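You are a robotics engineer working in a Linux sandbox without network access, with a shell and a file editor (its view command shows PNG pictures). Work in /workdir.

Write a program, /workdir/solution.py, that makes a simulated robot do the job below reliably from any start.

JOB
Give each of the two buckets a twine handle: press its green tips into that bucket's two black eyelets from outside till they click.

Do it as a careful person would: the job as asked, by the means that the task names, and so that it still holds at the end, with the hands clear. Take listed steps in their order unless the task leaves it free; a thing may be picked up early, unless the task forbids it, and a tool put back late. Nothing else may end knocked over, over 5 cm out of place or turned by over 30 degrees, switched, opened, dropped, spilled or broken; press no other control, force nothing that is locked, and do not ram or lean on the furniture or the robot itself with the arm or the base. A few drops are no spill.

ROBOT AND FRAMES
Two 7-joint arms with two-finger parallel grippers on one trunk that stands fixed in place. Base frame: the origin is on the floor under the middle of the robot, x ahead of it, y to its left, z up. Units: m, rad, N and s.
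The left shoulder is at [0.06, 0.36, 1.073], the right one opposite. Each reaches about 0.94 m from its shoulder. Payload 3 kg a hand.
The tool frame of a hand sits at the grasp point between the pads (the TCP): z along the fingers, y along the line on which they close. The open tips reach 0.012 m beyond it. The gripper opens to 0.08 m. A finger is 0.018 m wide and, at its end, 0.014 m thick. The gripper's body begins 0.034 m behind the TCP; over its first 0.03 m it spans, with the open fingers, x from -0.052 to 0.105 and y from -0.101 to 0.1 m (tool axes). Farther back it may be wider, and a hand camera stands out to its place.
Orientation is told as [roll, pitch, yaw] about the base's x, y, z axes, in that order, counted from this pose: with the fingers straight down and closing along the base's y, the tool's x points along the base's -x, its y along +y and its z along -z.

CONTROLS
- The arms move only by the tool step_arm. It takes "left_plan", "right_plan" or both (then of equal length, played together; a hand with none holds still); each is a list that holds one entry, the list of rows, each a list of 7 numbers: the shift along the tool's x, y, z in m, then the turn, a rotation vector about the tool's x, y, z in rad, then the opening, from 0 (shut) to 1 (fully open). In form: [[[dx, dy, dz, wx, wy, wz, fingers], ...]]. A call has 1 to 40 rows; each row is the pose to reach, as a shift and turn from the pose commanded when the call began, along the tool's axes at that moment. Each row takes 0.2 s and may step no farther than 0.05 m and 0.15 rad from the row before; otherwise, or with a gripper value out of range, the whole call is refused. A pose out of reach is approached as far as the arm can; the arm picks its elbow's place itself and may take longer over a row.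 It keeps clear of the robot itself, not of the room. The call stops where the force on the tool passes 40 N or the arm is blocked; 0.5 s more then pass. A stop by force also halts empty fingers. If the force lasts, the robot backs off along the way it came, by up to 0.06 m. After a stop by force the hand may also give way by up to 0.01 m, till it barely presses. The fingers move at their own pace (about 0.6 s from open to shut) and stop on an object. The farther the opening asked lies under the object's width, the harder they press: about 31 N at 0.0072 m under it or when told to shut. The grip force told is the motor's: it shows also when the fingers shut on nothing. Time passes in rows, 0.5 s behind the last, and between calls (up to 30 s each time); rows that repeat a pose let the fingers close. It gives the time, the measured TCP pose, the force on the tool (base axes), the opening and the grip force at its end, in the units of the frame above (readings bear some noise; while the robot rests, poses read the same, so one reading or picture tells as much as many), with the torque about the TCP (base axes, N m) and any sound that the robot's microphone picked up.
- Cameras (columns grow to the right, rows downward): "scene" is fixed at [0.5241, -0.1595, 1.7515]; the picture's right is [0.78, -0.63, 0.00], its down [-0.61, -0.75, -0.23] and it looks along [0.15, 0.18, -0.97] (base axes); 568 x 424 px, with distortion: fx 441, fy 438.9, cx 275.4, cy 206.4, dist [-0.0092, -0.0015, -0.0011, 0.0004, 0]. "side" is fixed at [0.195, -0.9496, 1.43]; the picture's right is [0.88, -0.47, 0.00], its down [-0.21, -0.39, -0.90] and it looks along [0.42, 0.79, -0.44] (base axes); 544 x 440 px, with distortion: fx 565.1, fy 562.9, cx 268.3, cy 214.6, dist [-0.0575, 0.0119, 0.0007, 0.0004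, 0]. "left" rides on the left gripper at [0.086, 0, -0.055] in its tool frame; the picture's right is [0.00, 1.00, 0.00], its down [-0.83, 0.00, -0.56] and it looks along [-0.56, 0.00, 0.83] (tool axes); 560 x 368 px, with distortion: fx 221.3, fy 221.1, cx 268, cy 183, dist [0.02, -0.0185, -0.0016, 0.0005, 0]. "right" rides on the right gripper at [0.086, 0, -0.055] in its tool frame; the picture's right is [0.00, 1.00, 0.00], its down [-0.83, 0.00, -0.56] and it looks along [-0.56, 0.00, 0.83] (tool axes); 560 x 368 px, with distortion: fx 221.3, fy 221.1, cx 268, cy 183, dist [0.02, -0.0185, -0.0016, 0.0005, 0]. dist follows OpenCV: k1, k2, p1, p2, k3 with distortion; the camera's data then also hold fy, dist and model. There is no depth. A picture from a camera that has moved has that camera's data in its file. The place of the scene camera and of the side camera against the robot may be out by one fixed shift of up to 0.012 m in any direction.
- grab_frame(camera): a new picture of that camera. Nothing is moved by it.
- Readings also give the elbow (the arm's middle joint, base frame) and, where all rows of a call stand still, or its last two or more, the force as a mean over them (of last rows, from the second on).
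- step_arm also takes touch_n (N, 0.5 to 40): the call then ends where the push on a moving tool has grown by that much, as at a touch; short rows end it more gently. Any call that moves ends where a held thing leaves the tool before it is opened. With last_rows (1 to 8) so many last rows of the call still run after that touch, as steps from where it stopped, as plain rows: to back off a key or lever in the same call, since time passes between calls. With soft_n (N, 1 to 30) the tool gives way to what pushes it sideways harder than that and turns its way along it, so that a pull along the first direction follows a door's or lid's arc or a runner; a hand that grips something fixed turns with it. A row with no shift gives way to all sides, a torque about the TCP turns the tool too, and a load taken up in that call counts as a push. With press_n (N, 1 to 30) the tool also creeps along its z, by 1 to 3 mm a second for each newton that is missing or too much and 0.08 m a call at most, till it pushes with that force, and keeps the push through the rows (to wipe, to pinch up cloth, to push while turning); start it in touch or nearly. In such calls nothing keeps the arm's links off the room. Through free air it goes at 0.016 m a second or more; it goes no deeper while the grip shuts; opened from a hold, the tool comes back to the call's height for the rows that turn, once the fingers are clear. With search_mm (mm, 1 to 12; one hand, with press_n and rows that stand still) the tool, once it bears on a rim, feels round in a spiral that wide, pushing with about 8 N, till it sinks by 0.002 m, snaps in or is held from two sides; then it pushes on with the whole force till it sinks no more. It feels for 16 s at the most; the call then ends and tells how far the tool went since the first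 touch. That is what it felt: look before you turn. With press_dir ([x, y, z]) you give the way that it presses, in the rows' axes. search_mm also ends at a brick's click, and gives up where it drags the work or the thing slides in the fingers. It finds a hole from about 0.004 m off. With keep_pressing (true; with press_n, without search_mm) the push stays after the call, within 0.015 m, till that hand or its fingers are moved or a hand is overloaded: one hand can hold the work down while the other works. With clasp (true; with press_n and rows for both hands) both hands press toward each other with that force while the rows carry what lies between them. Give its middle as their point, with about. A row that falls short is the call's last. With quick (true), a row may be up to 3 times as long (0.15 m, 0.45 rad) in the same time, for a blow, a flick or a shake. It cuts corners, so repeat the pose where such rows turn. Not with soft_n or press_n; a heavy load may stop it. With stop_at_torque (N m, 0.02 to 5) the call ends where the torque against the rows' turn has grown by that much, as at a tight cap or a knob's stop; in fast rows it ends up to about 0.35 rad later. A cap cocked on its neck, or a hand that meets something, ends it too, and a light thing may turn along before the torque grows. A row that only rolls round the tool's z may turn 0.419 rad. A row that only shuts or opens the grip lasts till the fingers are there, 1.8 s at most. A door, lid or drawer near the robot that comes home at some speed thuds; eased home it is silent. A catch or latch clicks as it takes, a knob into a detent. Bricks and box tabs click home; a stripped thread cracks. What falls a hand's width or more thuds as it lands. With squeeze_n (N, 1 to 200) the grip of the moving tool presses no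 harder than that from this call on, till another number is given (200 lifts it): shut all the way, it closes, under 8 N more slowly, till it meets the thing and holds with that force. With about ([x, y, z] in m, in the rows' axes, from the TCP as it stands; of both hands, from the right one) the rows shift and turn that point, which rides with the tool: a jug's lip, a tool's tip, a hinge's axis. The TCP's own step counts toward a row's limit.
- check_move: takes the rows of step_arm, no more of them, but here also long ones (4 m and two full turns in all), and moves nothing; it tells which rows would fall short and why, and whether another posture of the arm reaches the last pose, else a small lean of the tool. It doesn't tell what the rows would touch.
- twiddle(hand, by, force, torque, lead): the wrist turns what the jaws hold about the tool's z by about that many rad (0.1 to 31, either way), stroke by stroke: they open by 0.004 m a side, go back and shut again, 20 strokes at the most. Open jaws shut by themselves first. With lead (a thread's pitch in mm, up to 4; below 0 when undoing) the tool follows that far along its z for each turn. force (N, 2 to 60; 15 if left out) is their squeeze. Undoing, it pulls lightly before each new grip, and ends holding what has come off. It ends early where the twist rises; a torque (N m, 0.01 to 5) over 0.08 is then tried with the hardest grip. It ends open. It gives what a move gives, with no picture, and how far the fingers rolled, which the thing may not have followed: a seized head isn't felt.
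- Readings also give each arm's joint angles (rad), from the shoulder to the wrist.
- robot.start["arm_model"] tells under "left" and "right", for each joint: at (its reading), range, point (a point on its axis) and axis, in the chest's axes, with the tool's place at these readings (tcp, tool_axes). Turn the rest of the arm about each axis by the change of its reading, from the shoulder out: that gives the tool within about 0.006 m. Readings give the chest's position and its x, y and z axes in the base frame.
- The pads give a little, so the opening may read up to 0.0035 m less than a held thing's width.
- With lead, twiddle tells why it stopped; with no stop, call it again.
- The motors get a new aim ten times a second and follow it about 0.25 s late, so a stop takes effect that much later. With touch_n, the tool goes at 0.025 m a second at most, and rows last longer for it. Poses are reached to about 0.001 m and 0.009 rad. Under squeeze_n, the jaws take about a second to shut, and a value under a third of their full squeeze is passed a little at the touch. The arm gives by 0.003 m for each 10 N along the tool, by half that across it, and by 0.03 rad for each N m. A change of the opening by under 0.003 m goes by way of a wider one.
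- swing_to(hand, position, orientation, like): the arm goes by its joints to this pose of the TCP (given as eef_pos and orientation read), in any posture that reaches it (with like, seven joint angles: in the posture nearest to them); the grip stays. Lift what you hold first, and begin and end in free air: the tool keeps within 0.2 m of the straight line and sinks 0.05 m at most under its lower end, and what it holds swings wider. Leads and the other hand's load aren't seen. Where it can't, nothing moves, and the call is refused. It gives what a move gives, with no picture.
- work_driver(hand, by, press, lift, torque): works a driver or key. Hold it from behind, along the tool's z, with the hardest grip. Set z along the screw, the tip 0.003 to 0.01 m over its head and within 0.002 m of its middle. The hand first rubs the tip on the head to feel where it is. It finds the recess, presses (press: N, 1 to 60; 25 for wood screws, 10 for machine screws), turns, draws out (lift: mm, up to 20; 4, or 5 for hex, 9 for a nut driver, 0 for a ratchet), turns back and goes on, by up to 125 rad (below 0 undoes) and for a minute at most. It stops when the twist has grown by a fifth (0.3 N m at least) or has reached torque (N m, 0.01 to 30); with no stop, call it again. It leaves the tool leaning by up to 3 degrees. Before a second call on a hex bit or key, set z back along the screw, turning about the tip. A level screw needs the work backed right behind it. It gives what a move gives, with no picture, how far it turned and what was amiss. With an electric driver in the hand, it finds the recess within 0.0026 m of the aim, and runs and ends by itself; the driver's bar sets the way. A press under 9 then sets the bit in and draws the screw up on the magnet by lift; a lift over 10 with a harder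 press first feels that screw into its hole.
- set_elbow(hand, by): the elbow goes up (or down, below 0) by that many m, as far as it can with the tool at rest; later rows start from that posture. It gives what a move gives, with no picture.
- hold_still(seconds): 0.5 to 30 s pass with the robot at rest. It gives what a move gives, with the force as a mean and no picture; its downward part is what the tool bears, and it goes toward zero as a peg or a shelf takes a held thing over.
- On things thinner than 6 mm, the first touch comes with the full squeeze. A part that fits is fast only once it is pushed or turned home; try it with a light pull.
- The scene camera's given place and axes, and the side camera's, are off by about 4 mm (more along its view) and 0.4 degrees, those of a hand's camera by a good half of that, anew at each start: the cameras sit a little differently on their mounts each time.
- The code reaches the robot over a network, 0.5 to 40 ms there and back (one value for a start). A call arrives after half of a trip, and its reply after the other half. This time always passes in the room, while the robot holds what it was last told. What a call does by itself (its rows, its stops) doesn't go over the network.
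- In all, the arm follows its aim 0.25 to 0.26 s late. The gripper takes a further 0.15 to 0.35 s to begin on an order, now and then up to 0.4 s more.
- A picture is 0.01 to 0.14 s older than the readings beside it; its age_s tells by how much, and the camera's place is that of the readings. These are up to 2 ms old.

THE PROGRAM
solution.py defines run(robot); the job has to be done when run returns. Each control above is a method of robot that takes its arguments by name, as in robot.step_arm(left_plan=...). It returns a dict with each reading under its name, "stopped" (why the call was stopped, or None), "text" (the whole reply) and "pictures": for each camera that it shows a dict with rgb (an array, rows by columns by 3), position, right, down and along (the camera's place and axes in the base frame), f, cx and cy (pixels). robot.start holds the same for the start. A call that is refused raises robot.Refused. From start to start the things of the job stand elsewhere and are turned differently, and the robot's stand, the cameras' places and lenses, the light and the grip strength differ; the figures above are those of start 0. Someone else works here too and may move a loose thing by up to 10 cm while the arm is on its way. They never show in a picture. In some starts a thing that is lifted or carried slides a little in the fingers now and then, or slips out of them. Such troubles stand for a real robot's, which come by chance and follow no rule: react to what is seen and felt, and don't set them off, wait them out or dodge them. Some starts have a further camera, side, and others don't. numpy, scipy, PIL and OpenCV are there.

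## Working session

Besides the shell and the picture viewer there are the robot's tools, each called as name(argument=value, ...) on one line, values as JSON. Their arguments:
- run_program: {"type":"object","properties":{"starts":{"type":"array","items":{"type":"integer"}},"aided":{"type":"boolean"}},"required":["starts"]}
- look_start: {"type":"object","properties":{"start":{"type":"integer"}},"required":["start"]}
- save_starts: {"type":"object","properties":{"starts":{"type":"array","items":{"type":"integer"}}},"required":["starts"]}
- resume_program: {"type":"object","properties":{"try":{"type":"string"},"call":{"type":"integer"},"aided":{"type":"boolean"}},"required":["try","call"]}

Start 0 reads:
time: 0.0
left_eef_pos: [0.5607, 0.2901, 1.1125]
left_orientation: [0.0, 0.0, 0.0]
left_force: [-0.3, 0.5, -0.8]
left_torque: [0.0, 0.0, -0.01]
left_grip_width: 0.0801
left_finger_force: 0.0
left_joint angles: [0.077, -0.155, 0.058, 2.14, 0.01, 1.159, 0.131]
left_elbow: [0.0928, 0.3509, 1.3966]
right_eef_pos: [0.5165, -0.1405, 1.0408]
right_orientation: [0.0, 0.001, 0.0]
right_force: [-0.5, -0.6, 0.0]
right_torque: [0.01, 0.0, -0.02]
right_grip_width: 0.0799
right_finger_force: 0.1
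right_joint angles: [0.358, -0.089, 0.089, 2.255, 0.009, 0.974, 0.442]
right_elbow: [0.1087, -0.3354, 1.3962]
chest position: [-0.0, -0.0002, 1.0731]
chest axes: [[1.0, 0.0, 0.0], [0.0, 1.0, 0.0], [0.0, 0.0, 1.0]]
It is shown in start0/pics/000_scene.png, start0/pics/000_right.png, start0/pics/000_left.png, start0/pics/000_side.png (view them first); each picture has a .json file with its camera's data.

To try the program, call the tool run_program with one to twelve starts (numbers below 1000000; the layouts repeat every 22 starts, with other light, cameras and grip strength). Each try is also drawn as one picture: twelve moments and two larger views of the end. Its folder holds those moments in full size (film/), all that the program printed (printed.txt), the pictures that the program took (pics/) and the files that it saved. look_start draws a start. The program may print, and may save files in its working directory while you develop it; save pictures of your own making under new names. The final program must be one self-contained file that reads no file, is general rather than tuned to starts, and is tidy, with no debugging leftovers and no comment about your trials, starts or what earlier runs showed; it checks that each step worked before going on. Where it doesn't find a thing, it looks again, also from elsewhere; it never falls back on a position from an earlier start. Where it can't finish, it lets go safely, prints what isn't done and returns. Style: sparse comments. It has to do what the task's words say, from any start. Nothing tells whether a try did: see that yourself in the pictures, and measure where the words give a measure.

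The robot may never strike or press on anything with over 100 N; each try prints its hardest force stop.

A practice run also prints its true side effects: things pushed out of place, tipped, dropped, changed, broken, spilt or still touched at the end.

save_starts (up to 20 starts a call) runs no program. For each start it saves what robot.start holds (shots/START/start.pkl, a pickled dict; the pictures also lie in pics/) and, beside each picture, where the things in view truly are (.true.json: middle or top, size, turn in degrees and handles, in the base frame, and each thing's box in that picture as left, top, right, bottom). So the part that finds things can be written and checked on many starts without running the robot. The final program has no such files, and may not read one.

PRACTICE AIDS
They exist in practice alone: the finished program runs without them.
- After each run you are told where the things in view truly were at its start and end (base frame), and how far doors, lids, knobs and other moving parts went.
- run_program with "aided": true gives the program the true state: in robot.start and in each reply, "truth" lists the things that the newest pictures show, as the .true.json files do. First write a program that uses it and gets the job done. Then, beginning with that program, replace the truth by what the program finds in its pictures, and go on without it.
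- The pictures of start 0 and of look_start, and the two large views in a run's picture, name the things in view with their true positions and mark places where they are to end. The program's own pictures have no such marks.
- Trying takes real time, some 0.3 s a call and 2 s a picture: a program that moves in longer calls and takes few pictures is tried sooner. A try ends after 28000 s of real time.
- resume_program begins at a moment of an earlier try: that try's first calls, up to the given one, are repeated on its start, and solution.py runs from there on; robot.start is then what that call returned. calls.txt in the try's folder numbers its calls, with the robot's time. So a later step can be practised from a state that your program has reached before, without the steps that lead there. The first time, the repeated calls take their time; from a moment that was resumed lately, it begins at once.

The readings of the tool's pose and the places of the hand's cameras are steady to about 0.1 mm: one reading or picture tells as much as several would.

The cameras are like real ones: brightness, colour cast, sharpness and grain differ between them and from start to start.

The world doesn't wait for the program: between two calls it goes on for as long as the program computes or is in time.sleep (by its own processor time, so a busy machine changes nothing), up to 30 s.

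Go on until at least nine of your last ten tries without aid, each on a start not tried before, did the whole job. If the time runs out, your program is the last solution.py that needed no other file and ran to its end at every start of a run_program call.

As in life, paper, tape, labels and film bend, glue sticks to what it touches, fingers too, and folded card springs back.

```bash
cd /workdir; ls -laR . | head -50; for f in start0/pics/*.json; do echo $f; cat $f; echo; done; nproc; python3 -V
```

```text
.:
total 16
drwxr-xr-x  4 agent agent 4096 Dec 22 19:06 .
drwxr-xr-x 22 root  root  4096 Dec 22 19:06 ..
drwxr-xr-x  2 agent agent 4096 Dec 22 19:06 pics
drwxr-xr-x  3 agent agent 4096 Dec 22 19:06 start0

./pics:
total 8
drwxr-xr-x 2 agent agent 4096 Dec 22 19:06 .
drwxr-xr-x 4 agent agent 4096 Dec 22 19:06 ..

./start0:
total 12
drwxr-xr-x 3 agent agent 4096 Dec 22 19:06 .
drwxr-xr-x 4 agent agent 4096 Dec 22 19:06 ..
drwxr-xr-x 2 agent agent 4096 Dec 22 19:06 pics

./start0/pics:
total 1196
drwxr-xr-x 2 agent agent   4096 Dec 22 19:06 .
drwxr-xr-x 3 agent agent   4096 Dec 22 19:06 ..
-rw-r--r-- 1 agent agent    272 Jan  1  1970 000_left.json
-rw-r--r-- 1 agent agent 249622 Jan  1  1970 000_left.png
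-rw-r--r-- 1 agent agent    273 Jan  1  1970 000_right.json
-rw-r--r-- 1 agent agent 267461 Jan  1  1970 000_right.png
-rw-r--r-- 1 agent agent    279 Jan  1  1970 000_scene.json
-rw-r--r-- 1 agent agent 360438 Jan  1  1970 000_scene.png
-rw-r--r-- 1 agent agent    274 Jan  1  1970 000_side.json
-rw-r--r-- 1 agent agent 318410 Jan  1  1970 000_side.png
start0/pics/000_left.json
{"position": [0.475, 0.2892, 1.1663], "right": [-0.0001, 1.0, 0.0009], "down": [0.8257, -0.0004, 0.5641], "along": [0.5641, 0.0008, -0.8257], "f": 221.3, "cx": 268.0, "cy": 183.0, "fy": 221.1, "dist": [0.02, -0.0185, -0.0016, 0.0005, 0], "model": "radial", "age_s": 0.047}
start0/pics/000_right.json
{"position": [0.4304, -0.1403, 1.095], "right": [-0.0001, 1.0, 0.0008], "down": [0.8258, -0.0004, 0.5641], "along": [0.5641, 0.0007, -0.8258], "f": 221.3, "cx": 268.0, "cy": 183.0, "fy": 221.1, "dist": [0.02, -0.0185, -0.0016, 0.0005, 0], "model": "radial", "age_s": 0.042}
start0/pics/000_scene.json
{"position": [0.5241, -0.1595, 1.7515], "right": [0.7763, -0.6304, 0.0], "down": [-0.6128, -0.7547, -0.2343], "along": [0.1477, 0.1819, -0.9722], "f": 441.0, "cx": 275.4, "cy": 206.4, "fy": 438.9, "dist": [-0.0092, -0.0015, -0.0011, 0.0004, 0], "model": "radial", "age_s": 0.049}
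start0/pics/000_side.json
{"position": [0.195, -0.9496, 1.43], "right": [0.8837, -0.4681, 0.0], "down": [-0.2075, -0.3918, -0.8963], "along": [0.4196, 0.7921, -0.4434], "f": 565.1, "cx": 268.3, "cy": 214.6, "fy": 562.9, "dist": [-0.0575, 0.0119, 0.0007, 0.0004, 0], "model": "radial", "age_s": 0.037}
2
Python 3.13.15
```

View /workdir/start0/pics/000_scene.png

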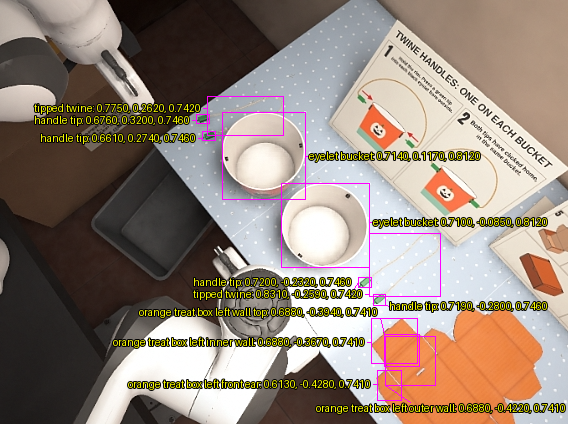

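View /workdir/start0/pics/000_side.png

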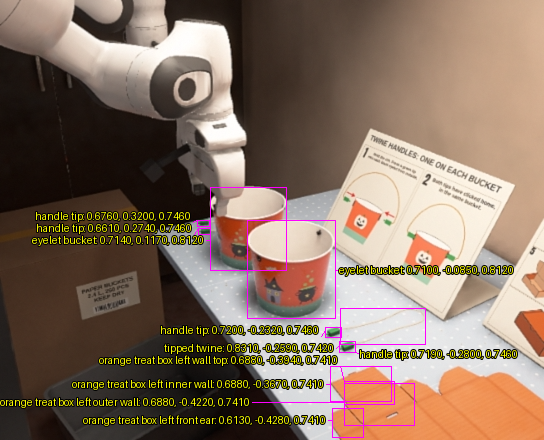

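View /workdir/start0/pics/000_left.png

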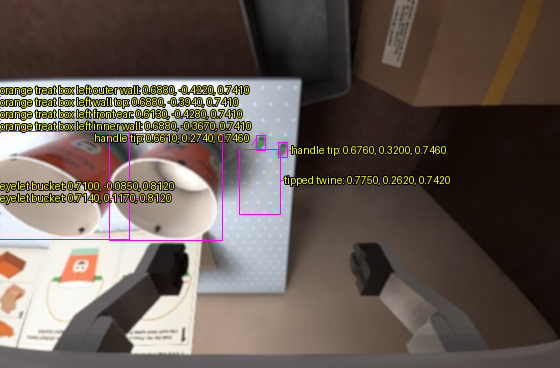

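View /workdir/start0/pics/000_right.png

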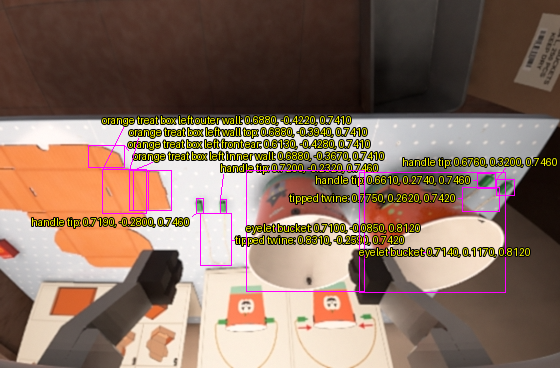

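save_starts(starts=[0,1,2,3,4,5,6,7,8,9,10,11,12,13,14,15,16,17,18,19])

```text
shots/0: start.pkl, pics/000_scene.true.json, pics/000_right.true.json, pics/000_left.true.json, pics/000_side.true.json
shots/1: start.pkl, pics/000_scene.true.json, pics/000_right.true.json, pics/000_left.true.json, pics/000_side.true.json
shots/2: start.pkl, pics/000_scene.true.json, pics/000_right.true.json, pics/000_left.true.json, pics/000_side.true.json
shots/3: start.pkl, pics/000_scene.true.json, pics/000_right.true.json, pics/000_left.true.json, pics/000_side.true.json
shots/4: start.pkl, pics/000_scene.true.json, pics/000_right.true.json, pics/000_left.true.json, pics/000_side.true.json
shots/5: start.pkl, pics/000_scene.true.json, pics/000_right.true.json, pics/000_left.true.json, pics/000_side.true.json
shots/6: start.pkl, pics/000_scene.true.json, pics/000_right.true.json, pics/000_left.true.json, pics/000_side.true.json
shots/7: start.pkl, pics/000_scene.true.json, pics/000_right.true.json, pics/000_left.true.json, pics/000_side.true.json
shots/8: start.pkl, pics/000_scene.true.json, pics/000_right.true.json, pics/000_left.true.json, pics/000_side.true.json
shots/9: start.pkl, pics/000_scene.true.json, pics/000_right.true.json, pics/000_left.true.json, pics/000_side.true.json
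shots/10: start.pkl, pics/000_scene.true.json, pics/000_right.true.json, pics/000_left.true.json, pics/000_side.true.json
shots/11: start.pkl, pics/000_scene.true.json, pics/000_right.true.json, pics/000_left.true.json, pics/000_side.true.json
shots/12: start.pkl, pics/000_scene.true.json, pics/000_right.true.json, pics/000_left.true.json, pics/000_side.true.json
shots/13: start.pkl, pics/000_scene.true.json, pics/000_right.true.json, pics/000_left.true.json, pics/000_side.true.json
shots/14: start.pkl, pics/000_scene.true.json, pics/000_right.true.json, pics/000_left.true.json, pics/000_side.true.json
shots/15: start.pkl, pics/000_scene.true.json, pics/000_right.true.json, pics/000_left.true.json, pics/000_side.true.json
shots/16: start.pkl, pics/000_scene.true.json, pics/000_right.true.json, pics/000_left.true.json, pics/000_side.true.json
shots/17: start.pkl, pics/000_scene.true.json, pics/000_right.true.json, pics/000_left.true.json, pics/000_side.true.json
shots/18: start.pkl, pics/000_scene.true.json, pics/000_right.true.json, pics/000_left.true.json, pics/000_side.true.json
shots/19: start.pkl, pics/000_scene.true.json, pics/000_right.true.json, pics/000_left.true.json, pics/000_side.true.json
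```

save_starts(starts=[20,21])

```text
shots/20: start.pkl, pics/000_scene.true.json, pics/000_right.true.json, pics/000_left.true.json, pics/000_side.true.json
shots/21: start.pkl, pics/000_scene.true.json, pics/000_right.true.json, pics/000_left.true.json, pics/000_side.true.json
```

```bash
cd /workdir; ls -R shots/0; cat shots/0/pics/000_scene.true.json; echo; python3 -c "
import pickle
d=pickle.load(open('shots/0/start.pkl','rb'))
for k,v in d.items():
    if k=='pictures':
        for c,p in v.items(): print(c,{kk:(vv.shape if hasattr(vv,'shape') and vv.ndim>1 else vv) for kk,vv in p.items()})
    else: print(k,':',v)
"
```

```text
shots/0:
pics
start.pkl

shots/0/pics:
000_left.json
000_left.png
000_left.true.json
000_right.json
000_right.png
000_right.true.json
000_scene.json
000_scene.png
000_scene.true.json
000_side.json
000_side.png
000_side.true.json
{"time_s": 0.0, "things": [{"name": "tipped twine", "centre": [0.775, 0.262, 0.742], "corners": [[0.689, 0.315, 0.746], [0.674, 0.27, 0.746], [0.848, 0.219, 0.741], [0.859, 0.253, 0.741]], "top_z": 0.746, "box": [207, 96, 283, 135]}, {"name": "handle tip", "centre": [0.661, 0.274, 0.746], "size": [0.012, 0.012, 0.031], "yaw": -18.0, "tilt": 90, "foot_top_z": [0.74, 0.752], "box": [202, 131, 215, 140]}, {"name": "handle tip", "centre": [0.676, 0.32, 0.746], "size": [0.012, 0.012, 0.031], "yaw": -18.0, "tilt": 90, "foot_top_z": [0.74, 0.752], "box": [196, 114, 209, 123]}, {"name": "tipped twine", "centre": [0.831, -0.259, 0.742], "corners": [[0.914, -0.242, 0.741], [0.733, -0.233, 0.746], [0.732, -0.281, 0.746], [0.913, -0.278, 0.741]], "top_z": 0.746, "box": [369, 233, 440, 296]}, {"name": "handle tip", "centre": [0.72, -0.232, 0.746], "size": [0.012, 0.012, 0.031], "yaw": -1.0, "tilt": 90, "foot_top_z": [0.74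, 0.752], "box": [358, 277, 371, 287]}, {"name": "handle tip", "centre": [0.719, -0.28, 0.746], "size": [0.012, 0.012, 0.031], "yaw": -1.0, "tilt": 90, "foot_top_z": [0.74, 0.752], "box": [373, 294, 385, 305]}, {"name": "eyelet bucket", "centre": [0.71, -0.085, 0.812], "size": [0.174, 0.174, 0.144], "yaw": 147.0, "tilt": 0, "foot_top_z": [0.74, 0.884], "box": [281, 183, 369, 267]}, {"name": "eyelet bucket", "centre": [0.714, 0.117, 0.812], "size": [0.174, 0.174, 0.144], "yaw": 107.0, "tilt": 0, "foot_top_z": [0.74, 0.884], "box": [222, 112, 305, 199]}, {"name": "orange treat box left inner wall", "centre": [0.688, -0.367, 0.741], "handles": [[0.688, -0.351, 0.741]], "moves": "turns", "axis": [1.0, 0.0, 0.0], "pivot": [0.688, -0.391, 0.741], "now": 0.0, "shut_open": [90.0, 0.0], "box": [371, 318, 417, 363]}, {"name": "orange treat box left front ear", "centre": [0.613, -0.428, 0.741], "handles": [[0.617, -0.411, 0.741]], "moves": "turns", "axis": [1.0, 0.0, 0.0], "pivot": [0.611, -0.45, 0.741], "now": -0.0, "shut_open": [90.0, 0.0], "box": [377, 370, 401, 400]}, {"name": "orange treat box left wall top", "centre": [0.688, -0.394, 0.741], "moves": "turns", "axis": [1.0, 0.0, 0.0], "pivot": [0.688, -0.398, 0.741], "now": -0.0, "shut_open": [90.0, 0.0], "box": [384, 334, 419, 366]}, {"name": "orange treat box left outer wall", "centre": [0.688, -0.422, 0.741], "moves": "turns", "axis": [1.0, 0.0, 0.0], "pivot": [0.688, -0.447, 0.741], "now": -0.0, "shut_open": [90.0, 0.0], "box": [385, 336, 435, 385]}]}
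stopped : None
text : time: 0.0
left_eef_pos: [0.5607, 0.2901, 1.1125]
left_orientation: [0.0, 0.0, 0.0]
left_force: [-0.3, 0.5, -0.8]
left_torque: [0.0, 0.0, -0.01]
left_grip_width: 0.0801
left_finger_force: 0.0
left_joint angles: [0.077, -0.155, 0.058, 2.14, 0.01, 1.159, 0.131]
left_elbow: [0.0928, 0.3509, 1.3966]
right_eef_pos: [0.5165, -0.1405, 1.0408]
right_orientation: [0.0, 0.001, 0.0]
right_force: [-0.5, -0.6, 0.0]
right_torque: [0.01, 0.0, -0.02]
right_grip_width: 0.0799
right_finger_force: 0.1
right_joint angles: [0.358, -0.089, 0.089, 2.255, 0.009, 0.974, 0.442]
right_elbow: [0.1087, -0.3354, 1.3962]
chest position: [-0.0, -0.0002, 1.0731]
chest axes: [[1.0, 0.0, 0.0], [0.0, 1.0, 0.0], [0.0, 0.0, 1.0]]
time : 0.0
left_eef_pos : [0.5607, 0.2901, 1.1125]
left_orientation : [0.0, 0.0, 0.0]
left_force : [-0.3, 0.5, -0.8]
left_torque : [0.0, 0.0, -0.01]
left_grip_width : 0.0801
left_finger_force : 0.0
left_joint angles : [0.077, -0.155, 0.058, 2.14, 0.01, 1.159, 0.131]
left_elbow : [0.0928, 0.3509, 1.3966]
right_eef_pos : [0.5165, -0.1405, 1.0408]
right_orientation : [0.0, 0.001, 0.0]
right_force : [-0.5, -0.6, 0.0]
right_torque : [0.01, 0.0, -0.02]
right_grip_width : 0.0799
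right_finger_force : 0.1
right_joint angles : [0.358, -0.089, 0.089, 2.255, 0.009, 0.974, 0.442]
right_elbow : [0.1087, -0.3354, 1.3962]
chest position : [-0.0, -0.0002, 1.0731]
chest axes : [[1.0, 0.0, 0.0], [0.0, 1.0, 0.0], [0.0, 0.0, 1.0]]
scene {'position': array([ 0.5241, -0.1595,  1.7515]), 'right': array([ 0.7763, -0.6304,  0.    ]), 'down': array([-0.6128, -0.7547, -0.2343]), 'along': array([ 0.1477,  0.1819, -0.9722]), 'f': 441.0, 'cx': 275.4, 'cy': 206.4, 'fy': 438.9, 'dist': array([-0.0092, -0.0015, -0.0011,  0.0004,  0.    ]), 'model': 'radial', 'age_s': 0.049, 'rgb': (424, 568, 3)}
right {'position': array([ 0.4304, -0.1403,  1.095 ]), 'right': array([-1.e-04,  1.e+00,  8.e-04]), 'down': array([ 8.258e-01, -4.000e-04,  5.641e-01]), 'along': array([ 5.641e-01,  7.000e-04, -8.258e-01]), 'f': 221.3, 'cx': 268.0, 'cy': 183.0, 'fy': 221.1, 'dist': array([ 0.02  , -0.0185, -0.0016,  0.0005,  0.    ]), 'model': 'radial', 'age_s': 0.042, 'rgb': (368, 560, 3)}
left {'position': array([0.475 , 0.2892, 1.1663]), 'right': array([-1.e-04,  1.e+00,  9.e-04]), 'down': array([ 8.257e-01, -4.000e-04,  5.641e-01]), 'along': array([ 5.641e-01,  8.000e-04, -8.257e-01]), 'f': 221.3, 'cx': 268.0, 'cy': 183.0, 'fy': 221.1, 'dist': array([ 0.02  , -0.0185, -0.0016,  0.0005,  0.    ]), 'model': 'radial', 'age_s': 0.047, 'rgb': (368, 560, 3)}
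side {'position': array([ 0.195 , -0.9496,  1.43  ]), 'right': array([ 0.8837, -0.4681,  0.    ]), 'down': array([-0.2075, -0.3918, -0.8963]), 'along': array([ 0.4196,  0.7921, -0.4434]), 'f': 565.1, 'cx': 268.3, 'cy': 214.6, 'fy': 562.9, 'dist': array([-0.0575,  0.0119,  0.0007,  0.0004,  0.    ]), 'model': 'radial', 'age_s': 0.037, 'rgb': (440, 544, 3)}
arm_model : {'left': {'at': [0.07767, -0.15586, 0.05812, 2.1389, 0.00977, 1.15838, 0.13107], 'range': [[-2.86234, 2.86234], [-1.72788, 1.72788], [-2.86234, 2.86234], [0.10472, 3.03687], [-2.86234, 2.86234], [-0.57596, 3.12414], [-3.64774, 2.07694]], 'point': [[0.06, 0.36, 0.0], [0.06, 0.36, 0.0], [0.0111, 0.3638, 0.3122], [0.0918, 0.3527, 0.325], [0.4733, 0.3016, 0.2466], [0.4733, 0.3016, 0.2466], [0.5605, 0.2901, 0.1396]], 'axis': [[0.0, 0.0, -1.0], [0.0775, 0.997, 0.0], [0.1548, -0.012, -0.9879], [0.1347, 0.9908, 0.009], [-0.9083, 0.1198, 0.4009], [0.1308, 0.9914, 0.0], [0.0, 0.0, 1.0]], 'slides': [False, False, False, False, False, False, False], 'tcp': [0.5605, 0.2901, 0.0396], 'tool_axes': [[-1.0, 0.0, 0.0], [0.0, 1.0, 0.0], [0.0, 0.0, -1.0]]}, 'right': {'at': [0.35832, -0.08849, 0.08884, 2.25514, 0.00942, 0.97477, 0.44139], 'range': [[-2.86234, 2.86234], [-1.72788, 1.72788], [-2.86234, 2.86234], [0.10472, 3.03687], [-2.86234, 2.86234], [-0.57596, 3.12414], [-3.64774, 2.07694]], 'point': [[0.06, -0.36, 0.0], [0.06, -0.36, 0.0], [0.0338, -0.3698, 0.3148], [0.1079, -0.3342, 0.322], [0.4368, -0.178, 0.1747], [0.4368, -0.178, 0.1747], [0.5163, -0.1404, 0.0677]], 'axis': [[0.0, 0.0, 1.0], [-0.3508, 0.9365, 0.0], [-0.0828, -0.031, 0.9961], [-0.4321, 0.9018, -0.0078], [0.7482, 0.3536, -0.5615], [-0.4272, 0.9041, 0.0], [0.0, 0.0, -1.0]], 'slides': [False, False, False, False, False, False, False], 'tcp': [0.5163, -0.1404,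 -0.0323], 'tool_axes': [[-1.0, 0.0, 0.0], [0.0, 1.0, 0.0], [0.0, 0.0, -1.0]]}}
```

```bash
cd /workdir; mkdir -p v; python3 -c "
import pickle,cv2,numpy as np,json
ims=[]
for s in range(22):
    d=pickle.load(open(f'shots/{s}/start.pkl','rb'))
    im=d['pictures']['scene']['rgb']
    im=cv2.resize(im,(480,360))[:,:,::-1].copy()
    cv2.putText(im,str(s),(5,25),0,0.9,(0,255,255),2)
    ims.append(im)
    t={}
    for c in d['pictures']:
        for th in json.load(open(f'shots/{s}/pics/000_{c}.true.json'))['things']:
            t[(th['name'],tuple(th['centre']))]=th
    print(s,list(d['pictures']),d['pictures']['scene']['rgb'].shape,d['pictures']['left']['rgb'].shape,round(d['pictures']['left']['f']),d['chest position'],d['left_eef_pos'],d['right_eef_pos'])
    for k,th in sorted(t.items()):
        if 'orange' in k[0]: continue
        print('   ',k[0],th['centre'],th.get('size'),th.get('yaw'),th.get('tilt'))
ims+= [ims[0]*0]*2
for i in range(2):
    cv2.imwrite(f'v/all{i}.png',np.vstack([np.hstack(ims[i*12+r*4:i*12+r*4+4]) for r in range(3)]))
"
```

```text
0 ['scene', 'right', 'left', 'side'] (424, 568, 3) (368, 560, 3) 221 [-0.0, -0.0002, 1.0731] [0.5607, 0.2901, 1.1125] [0.5165, -0.1405, 1.0408]
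    eyelet bucket [0.71, -0.085, 0.812] [0.174, 0.174, 0.144] 147.0 0
    eyelet bucket [0.714, 0.117, 0.812] [0.174, 0.174, 0.144] 107.0 0
    handle tip [0.661, 0.274, 0.746] [0.012, 0.012, 0.031] -18.0 90
    handle tip [0.676, 0.32, 0.746] [0.012, 0.012, 0.031] -18.0 90
    handle tip [0.719, -0.28, 0.746] [0.012, 0.012, 0.031] -1.0 90
    handle tip [0.72, -0.232, 0.746] [0.012, 0.012, 0.031] -1.0 90
    tipped twine [0.775, 0.262, 0.742] None None None
    tipped twine [0.831, -0.259, 0.742] None None None
1 ['scene', 'right', 'left', 'side'] (424, 568, 3) (368, 560, 3) 221 [-0.0, -0.0001, 1.073] [0.518, 0.2097, 1.083] [0.5596, -0.1868, 1.1401]
    eyelet bucket [0.71, -0.185, 0.812] [0.174, 0.174, 0.144] 147.0 0
    eyelet bucket [0.71, 0.025, 0.812] [0.174, 0.174, 0.144] 123.0 0
    handle tip [0.641, -0.385, 0.746] [0.012, 0.012, 0.031] -3.0 90
    handle tip [0.643, -0.337, 0.746] [0.012, 0.012, 0.031] -3.0 90
    handle tip [0.654, 0.214, 0.746] [0.012, 0.012, 0.031] -29.0 90
    handle tip [0.677, 0.172, 0.746] [0.012, 0.012, 0.031] -107.0 90
    tipped twine [0.723, 0.247, 0.702] None None None
    tipped twine [0.754, -0.368, 0.742] None None None
2 ['scene', 'right', 'left', 'side'] (424, 568, 3) (368, 560, 3) 221 [-0.0, -0.0, 1.073] [0.5083, 0.1883, 1.0809] [0.6326, -0.2292, 1.1423]
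    eyelet bucket [0.71, -0.185, 0.812] [0.174, 0.174, 0.144] 147.0 0
    eyelet bucket [0.71, 0.025, 0.812] [0.174, 0.174, 0.144] 123.0 0
    handle tip [0.642, -0.37, 0.746] [0.012, 0.012, 0.031] -18.0 90
    handle tip [0.657, -0.324, 0.746] [0.012, 0.012, 0.031] -18.0 90
    handle tip [0.746, 0.207, 0.746] [0.012, 0.012, 0.031] -22.0 90
    handle tip [0.77, 0.165, 0.746] [0.012, 0.012, 0.031] -107.0 90
    tipped twine [0.756, -0.382, 0.742] None None None
    tipped twine [0.82, 0.244, 0.708] None None None
3 ['scene', 'right', 'left', 'side'] (424, 568, 3) (368, 560, 3) 221 [0.0, 0.0001, 1.0727] [0.6431, 0.2433, 1.0439] [0.5193, -0.2555, 1.1389]
    eyelet bucket [0.71, -0.185, 0.812] [0.174, 0.174, 0.144] 147.0 0
    eyelet bucket [0.71, 0.025, 0.812] [0.174, 0.174, 0.144] 123.0 0
    handle tip [0.605, 0.214, 0.746] [0.012, 0.012, 0.031] -14.0 90
    handle tip [0.626, 0.171, 0.746] [0.012, 0.012, 0.031] -99.0 90
    handle tip [0.675, -0.4, 0.746] [0.012, 0.012, 0.031] -11.0 90
    handle tip [0.683, -0.353, 0.746] [0.012, 0.012, 0.031] -11.0 90
    tipped twine [0.674, 0.247, 0.703] None None None
    tipped twine [0.789, -0.397, 0.742] None None None
4 ['scene', 'right', 'left', 'side'] (424, 568, 3) (368, 560, 3) 221 [0.0002, 0.0, 1.0729] [0.4713, 0.2132, 1.0458] [0.5023, -0.1795, 1.0402]
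    eyelet bucket [0.71, -0.135, 0.812] [0.174, 0.174, 0.144] 147.0 0
    eyelet bucket [0.71, 0.075, 0.812] [0.174, 0.174, 0.144] 123.0 0
    handle tip [0.63, 0.27, 0.746] [0.012, 0.012, 0.031] 9.0 90
    handle tip [0.638, 0.222, 0.746] [0.012, 0.012, 0.031] 9.0 90
    handle tip [0.656, -0.347, 0.746] [0.012, 0.012, 0.031] -34.0 90
    handle tip [0.683, -0.307, 0.746] [0.012, 0.012, 0.031] -34.0 90
    tipped twine [0.744, 0.264, 0.742] None None None
    tipped twine [0.764, -0.301, 0.742] None None None
5 ['scene', 'right', 'left', 'side'] (424, 568, 3) (368, 560, 3) 221 [0.0001, 0.0002, 1.0729] [0.5574, 0.3604, 1.0965] [0.5611, -0.1214, 1.1015]
    eyelet bucket [0.71, -0.085, 0.812] [0.174, 0.174, 0.144] 147.0 0
    eyelet bucket [0.71, 0.125, 0.812] [0.174, 0.174, 0.144] 123.0 0
    handle tip [0.59, 0.254, 0.746] [0.012, 0.012, 0.031] 0.0 90
    handle tip [0.59, 0.302, 0.746] [0.012, 0.012, 0.031] 0.0 90
    handle tip [0.6, -0.29, 0.746] [0.012, 0.012, 0.031] -4.0 90
    handle tip [0.604, -0.243, 0.746] [0.012, 0.012, 0.031] -4.0 90
    tipped twine [0.702, 0.278, 0.742] None None None
    tipped twine [0.713, -0.275, 0.742] None None None
6 ['scene', 'right', 'left', 'side'] (424, 568, 3) (368, 560, 3) 221 [0.0001, 0.0, 1.073] [0.4284, 0.3012, 1.1176] [0.6657, -0.1079, 1.1398]
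    eyelet bucket [0.71, -0.085, 0.812] [0.174, 0.174, 0.144] 147.0 0
    eyelet bucket [0.71, 0.125, 0.812] [0.174, 0.174, 0.144] 123.0 0
    handle tip [0.698, 0.28, 0.746] [0.012, 0.012, 0.031] 0.0 90
    handle tip [0.698, 0.328, 0.746] [0.012, 0.012, 0.031] 0.0 90
    handle tip [0.727, -0.269, 0.746] [0.012, 0.012, 0.031] -6.0 90
    handle tip [0.732, -0.222, 0.746] [0.012, 0.012, 0.031] -6.0 90
    tipped twine [0.81, 0.304, 0.742] None None None
    tipped twine [0.841, -0.258, 0.742] None None None
7 ['scene', 'right', 'left', 'side'] (424, 568, 3) (368, 560, 3) 221 [0.0, -0.0, 1.0729] [0.4737, 0.3834, 1.1413] [0.6348, -0.1198, 1.0481]
    eyelet bucket [0.71, 0.125, 0.812] [0.174, 0.174, 0.144] 123.0 0
    eyelet bucket [0.724, -0.085, 0.812] [0.174, 0.174, 0.144] 147.0 0
    handle tip [0.58, -0.105, 0.746] [0.012, 0.012, 0.031] 4.0 90
    handle tip [0.583, -0.153, 0.746] [0.012, 0.012, 0.031] 4.0 90
    handle tip [0.692, 0.274, 0.746] [0.012, 0.012, 0.031] 0.0 90
    handle tip [0.692, 0.322, 0.746] [0.012, 0.012, 0.031] 0.0 90
    tipped twine [0.674, -0.18, 0.742] None None None
    tipped twine [0.804, 0.298, 0.742] None None None
8 ['scene', 'right', 'left', 'side'] (424, 568, 3) (368, 560, 3) 221 [0.0, -0.0, 1.0729] [0.5303, 0.3554, 1.0919] [0.6028, -0.1432, 1.0579]
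    eyelet bucket [0.702, -0.136, 0.812] [0.174, 0.174, 0.144] 151.0 0
    eyelet bucket [0.71, 0.075, 0.812] [0.174, 0.174, 0.144] 123.0 0
    handle tip [0.716, -0.275, 0.746] [0.012, 0.012, 0.031] 16.0 90
    handle tip [0.729, -0.321, 0.746] [0.012, 0.012, 0.031] 16.0 90
    handle tip [0.736, 0.269, 0.746] [0.012, 0.012, 0.031] -37.0 90
    handle tip [0.754, 0.224, 0.746] [0.012, 0.012, 0.031] -106.0 90
    tipped twine [0.804, 0.297, 0.701] None None None
    tipped twine [0.83, -0.267, 0.742] None None None
9 ['scene', 'right', 'left', 'side'] (424, 568, 3) (368, 560, 3) 221 [0.0, -0.0, 1.073] [0.6584, 0.224, 1.0948] [0.5974, -0.263, 1.1113]
    eyelet bucket [0.71, -0.185, 0.812] [0.174, 0.174, 0.144] 147.0 0
    eyelet bucket [0.758, 0.018, 0.812] [0.174, 0.174, 0.144] 101.0 0
    handle tip [0.589, 0.089, 0.746] [0.012, 0.012, 0.031] -21.0 90
    handle tip [0.606, 0.133, 0.746] [0.012, 0.012, 0.031] -21.0 90
    handle tip [0.639, -0.396, 0.746] [0.012, 0.012, 0.031] -7.0 90
    handle tip [0.645, -0.348, 0.746] [0.012, 0.012, 0.031] -7.0 90
    tipped twine [0.696, 0.143, 0.742] None None None
    tipped twine [0.753, -0.387, 0.742] None None None
10 ['scene', 'right', 'left', 'side'] (424, 568, 3) (368, 560, 3) 221 [0.0001, -0.0001, 1.0729] [0.5655, 0.2481, 1.0602] [0.589, -0.2949, 1.0723]
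    eyelet bucket [0.71, -0.185, 0.812] [0.174, 0.174, 0.144] 147.0 0
    eyelet bucket [0.71, 0.025, 0.812] [0.174, 0.174, 0.144] 123.0 0
    handle tip [0.664, 0.162, 0.746] [0.012, 0.012, 0.031] -16.0 90
    handle tip [0.677, 0.208, 0.746] [0.012, 0.012, 0.031] -16.0 90
    handle tip [0.724, -0.391, 0.746] [0.012, 0.012, 0.031] -16.0 90
    handle tip [0.737, -0.345, 0.746] [0.012, 0.012, 0.031] -16.0 90
    tipped twine [0.778, 0.154, 0.742] None None None
    tipped twine [0.838, -0.399, 0.742] None None None
11 ['scene', 'right', 'left', 'side'] (424, 568, 3) (368, 560, 3) 221 [-0.0001, 0.0, 1.0731] [0.5972, 0.3502, 1.0798] [0.5819, -0.1608, 1.0604]
    eyelet bucket [0.71, -0.185, 0.812] [0.174, 0.174, 0.144] 147.0 0
    eyelet bucket [0.729, 0.033, 0.812] [0.174, 0.174, 0.144] 103.0 0
    handle tip [0.576, -0.381, 0.746] [0.012, 0.012, 0.031] 0.0 90
    handle tip [0.576, -0.333, 0.746] [0.012, 0.012, 0.031] 0.0 90
    handle tip [0.643, 0.217, 0.746] [0.012, 0.012, 0.031] 13.0 90
    handle tip [0.654, 0.17, 0.746] [0.012, 0.012, 0.031] 13.0 90
    tipped twine [0.688, -0.358, 0.742] None None None
    tipped twine [0.757, 0.22, 0.742] None None None
12 ['scene', 'right', 'left', 'side'] (424, 568, 3) (368, 560, 3) 221 [-0.0002, 0.0001, 1.0729] [0.474, 0.2874, 1.0818] [0.5599, -0.2363, 1.0544]
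    eyelet bucket [0.702, -0.137, 0.812] [0.174, 0.174, 0.144] 153.0 0
    eyelet bucket [0.71, 0.075, 0.812] [0.174, 0.174, 0.144] 123.0 0
    handle tip [0.655, 0.256, 0.746] [0.012, 0.012, 0.031] 4.0 90
    handle tip [0.658, 0.208, 0.746] [0.012, 0.012, 0.031] 4.0 90
    handle tip [0.707, -0.294, 0.746] [0.012, 0.012, 0.031] 32.0 90
    handle tip [0.732, -0.335, 0.746] [0.012, 0.012, 0.031] 32.0 90
    tipped twine [0.769, 0.24, 0.742] None None None
    tipped twine [0.815, -0.255, 0.742] None None None
13 ['scene', 'right', 'left', 'side'] (424, 568, 3) (368, 560, 3) 221 [0.0, -0.0001, 1.0729] [0.4703, 0.3187, 1.0742] [0.4972, -0.1404, 1.1248]
    eyelet bucket [0.696, 0.125, 0.812] [0.174, 0.174, 0.144] 122.0 0
    eyelet bucket [0.724, -0.096, 0.812] [0.174, 0.174, 0.144] 166.0 0
    handle tip [0.61, 0.256, 0.746] [0.012, 0.012, 0.031] -3.0 90
    handle tip [0.613, 0.304, 0.746] [0.012, 0.012, 0.031] -3.0 90
    handle tip [0.716, -0.214, 0.746] [0.012, 0.012, 0.031] 17.0 90
    handle tip [0.73, -0.26, 0.746] [0.012, 0.012, 0.031] 17.0 90
    tipped twine [0.724, 0.275, 0.742] None None None
    tipped twine [0.831, -0.205, 0.742] None None None
14 ['scene', 'right', 'left', 'side'] (424, 568, 3) (368, 560, 3) 221 [0.0002, 0.0001, 1.0731] [0.4263, 0.3749, 1.0721] [0.531, -0.0887, 1.1227]
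    eyelet bucket [0.71, -0.035, 0.812] [0.174, 0.174, 0.144] 147.0 0
    eyelet bucket [0.71, 0.175, 0.812] [0.174, 0.174, 0.144] 123.0 0
    handle tip [0.652, -0.207, 0.746] [0.012, 0.012, 0.031] 31.0 90
    handle tip [0.663, 0.359, 0.746] [0.012, 0.012, 0.031] 8.0 90
    handle tip [0.67, 0.311, 0.746] [0.012, 0.012, 0.031] 8.0 90
    handle tip [0.677, -0.248, 0.746] [0.012, 0.012, 0.031] 32.0 90
    tipped twine [0.76, -0.169, 0.742] None None None
    tipped twine [0.778, 0.352, 0.742] None None None
15 ['scene', 'right', 'left', 'side'] (424, 568, 3) (368, 560, 3) 221 [-0.0, 0.0, 1.073] [0.6429, 0.2257, 1.1236] [0.579, -0.2039, 1.0596]
    eyelet bucket [0.736, -0.18, 0.812] [0.174, 0.174, 0.144] 171.0 0
    eyelet bucket [0.754, 0.017, 0.812] [0.174, 0.174, 0.144] 110.0 0
    handle tip [0.584, 0.14, 0.746] [0.012, 0.012, 0.031] 27.0 90
    handle tip [0.605, 0.097, 0.746] [0.012, 0.012, 0.031] 27.0 90
    handle tip [0.729, -0.34, 0.746] [0.012, 0.012, 0.031] 14.0 90
    handle tip [0.741, -0.386, 0.746] [0.012, 0.012, 0.031] 14.0 90
    tipped twine [0.694, 0.169, 0.742] None None None
    tipped twine [0.844, -0.336, 0.742] None None None
16 ['scene', 'right', 'left', 'side'] (424, 568, 3) (368, 560, 3) 221 [0.0001, -0.0001, 1.073] [0.5987, 0.2763, 1.0945] [0.5229, -0.1698, 1.1397]
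    eyelet bucket [0.71, 0.075, 0.812] [0.174, 0.174, 0.144] 123.0 0
    eyelet bucket [0.729, -0.137, 0.812] [0.174, 0.174, 0.144] 153.0 0
    handle tip [0.596, -0.268, 0.746] [0.012, 0.012, 0.031] 7.0 90
    handle tip [0.602, -0.315, 0.746] [0.012, 0.012, 0.031] 7.0 90
    handle tip [0.745, 0.255, 0.746] [0.012, 0.012, 0.031] 21.0 90
    handle tip [0.763, 0.21, 0.746] [0.012, 0.012, 0.031] -105.0 90
    tipped twine [0.71, -0.277, 0.742] None None None
    tipped twine [0.819, 0.291, 0.713] None None None
17 ['scene', 'right', 'left', 'side'] (424, 568, 3) (368, 560, 3) 221 [0.0001, 0.0001, 1.0729] [0.5935, 0.323, 1.1336] [0.5394, -0.1022, 1.1245]
    eyelet bucket [0.691, 0.127, 0.812] [0.174, 0.174, 0.144] 119.0 0
    eyelet bucket [0.723, -0.081, 0.812] [0.174, 0.174, 0.144] 157.0 0
    handle tip [0.67, 0.312, 0.746] [0.012, 0.012, 0.031] -17.0 90
    handle tip [0.696, 0.271, 0.746] [0.012, 0.012, 0.031] -85.0 90
    handle tip [0.707, -0.302, 0.746] [0.012, 0.012, 0.031] -32.0 90
    handle tip [0.733, -0.261, 0.746] [0.012, 0.012, 0.031] -32.0 90
    tipped twine [0.735, 0.348, 0.7] None None None
    tipped twine [0.815, -0.341, 0.742] None None None
18 ['scene', 'right', 'left', 'side'] (424, 568, 3) (368, 560, 3) 221 [-0.0001, -0.0, 1.0729] [0.4201, 0.3701, 1.1083] [0.4068, -0.0535, 1.09]
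    eyelet bucket [0.723, -0.036, 0.812] [0.174, 0.174, 0.144] 150.0 0
    handle tip [0.623, 0.319, 0.746] [0.012, 0.012, 0.031] -33.0 90
    handle tip [0.649, 0.359, 0.746] [0.012, 0.012, 0.031] -33.0 90
    handle tip [0.67, -0.237, 0.746] [0.012, 0.012, 0.031] -13.0 90
    handle tip [0.681, -0.19, 0.746] [0.012, 0.012, 0.031] -13.0 90
    tipped twine [0.73, 0.278, 0.742] None None None
    tipped twine [0.785, -0.239, 0.742] None None None
19 ['scene', 'right', 'left', 'side'] (424, 568, 3) (368, 560, 3) 221 [-0.0, -0.0, 1.073] [0.6041, 0.2716, 1.0999] [0.4939, -0.1937, 1.0726]
    eyelet bucket [0.71, -0.185, 0.812] [0.174, 0.174, 0.144] 147.0 0
    eyelet bucket [0.71, 0.025, 0.812] [0.174, 0.174, 0.144] 123.0 0
    handle tip [0.604, -0.384, 0.746] [0.012, 0.012, 0.031] -13.0 90
    handle tip [0.615, -0.337, 0.746] [0.012, 0.012, 0.031] -13.0 90
    handle tip [0.698, 0.21, 0.746] [0.012, 0.012, 0.031] 6.0 90
    handle tip [0.703, 0.162, 0.746] [0.012, 0.012, 0.031] 6.0 90
    tipped twine [0.719, -0.386, 0.742] None None None
    tipped twine [0.812, 0.199, 0.742] None None None
20 ['scene', 'right', 'left', 'side'] (424, 568, 3) (368, 560, 3) 221 [0.0001, -0.0, 1.0729] [0.4776, 0.2622, 1.0893] [0.5947, -0.0988, 1.1412]
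    eyelet bucket [0.703, -0.085, 0.812] [0.174, 0.174, 0.144] 151.0 0
    eyelet bucket [0.751, 0.135, 0.812] [0.174, 0.174, 0.144] 96.0 0
    handle tip [0.624, 0.277, 0.746] [0.012, 0.012, 0.031] -8.0 90
    handle tip [0.631, 0.324, 0.746] [0.012, 0.012, 0.031] -8.0 90
    handle tip [0.733, -0.276, 0.746] [0.012, 0.012, 0.031] -25.0 90
    handle tip [0.754, -0.232, 0.746] [0.012, 0.012, 0.031] -25.0 90
    tipped twine [0.738, 0.285, 0.742] None None None
    tipped twine [0.845, -0.302, 0.742] None None None
21 ['scene', 'right', 'left', 'side'] (424, 568, 3) (368, 560, 3) 221 [0.0001, 0.0001, 1.073] [0.4989, 0.1743, 1.131] [0.6014, -0.2779, 1.1099]
    eyelet bucket [0.71, 0.025, 0.812] [0.174, 0.174, 0.144] 123.0 0
    eyelet bucket [0.713, -0.187, 0.812] [0.174, 0.174, 0.144] 151.0 0
    handle tip [0.701, 0.171, 0.746] [0.012, 0.012, 0.031] -27.0 90
    handle tip [0.723, -0.392, 0.746] [0.012, 0.012, 0.031] -29.0 90
    handle tip [0.723, 0.214, 0.746] [0.012, 0.012, 0.031] -28.0 90
    handle tip [0.746, -0.35, 0.746] [0.012, 0.012, 0.031] -29.0 90
    tipped twine [0.811, 0.141, 0.742] None None None
    tipped twine [0.832, -0.425, 0.742] None None None
```

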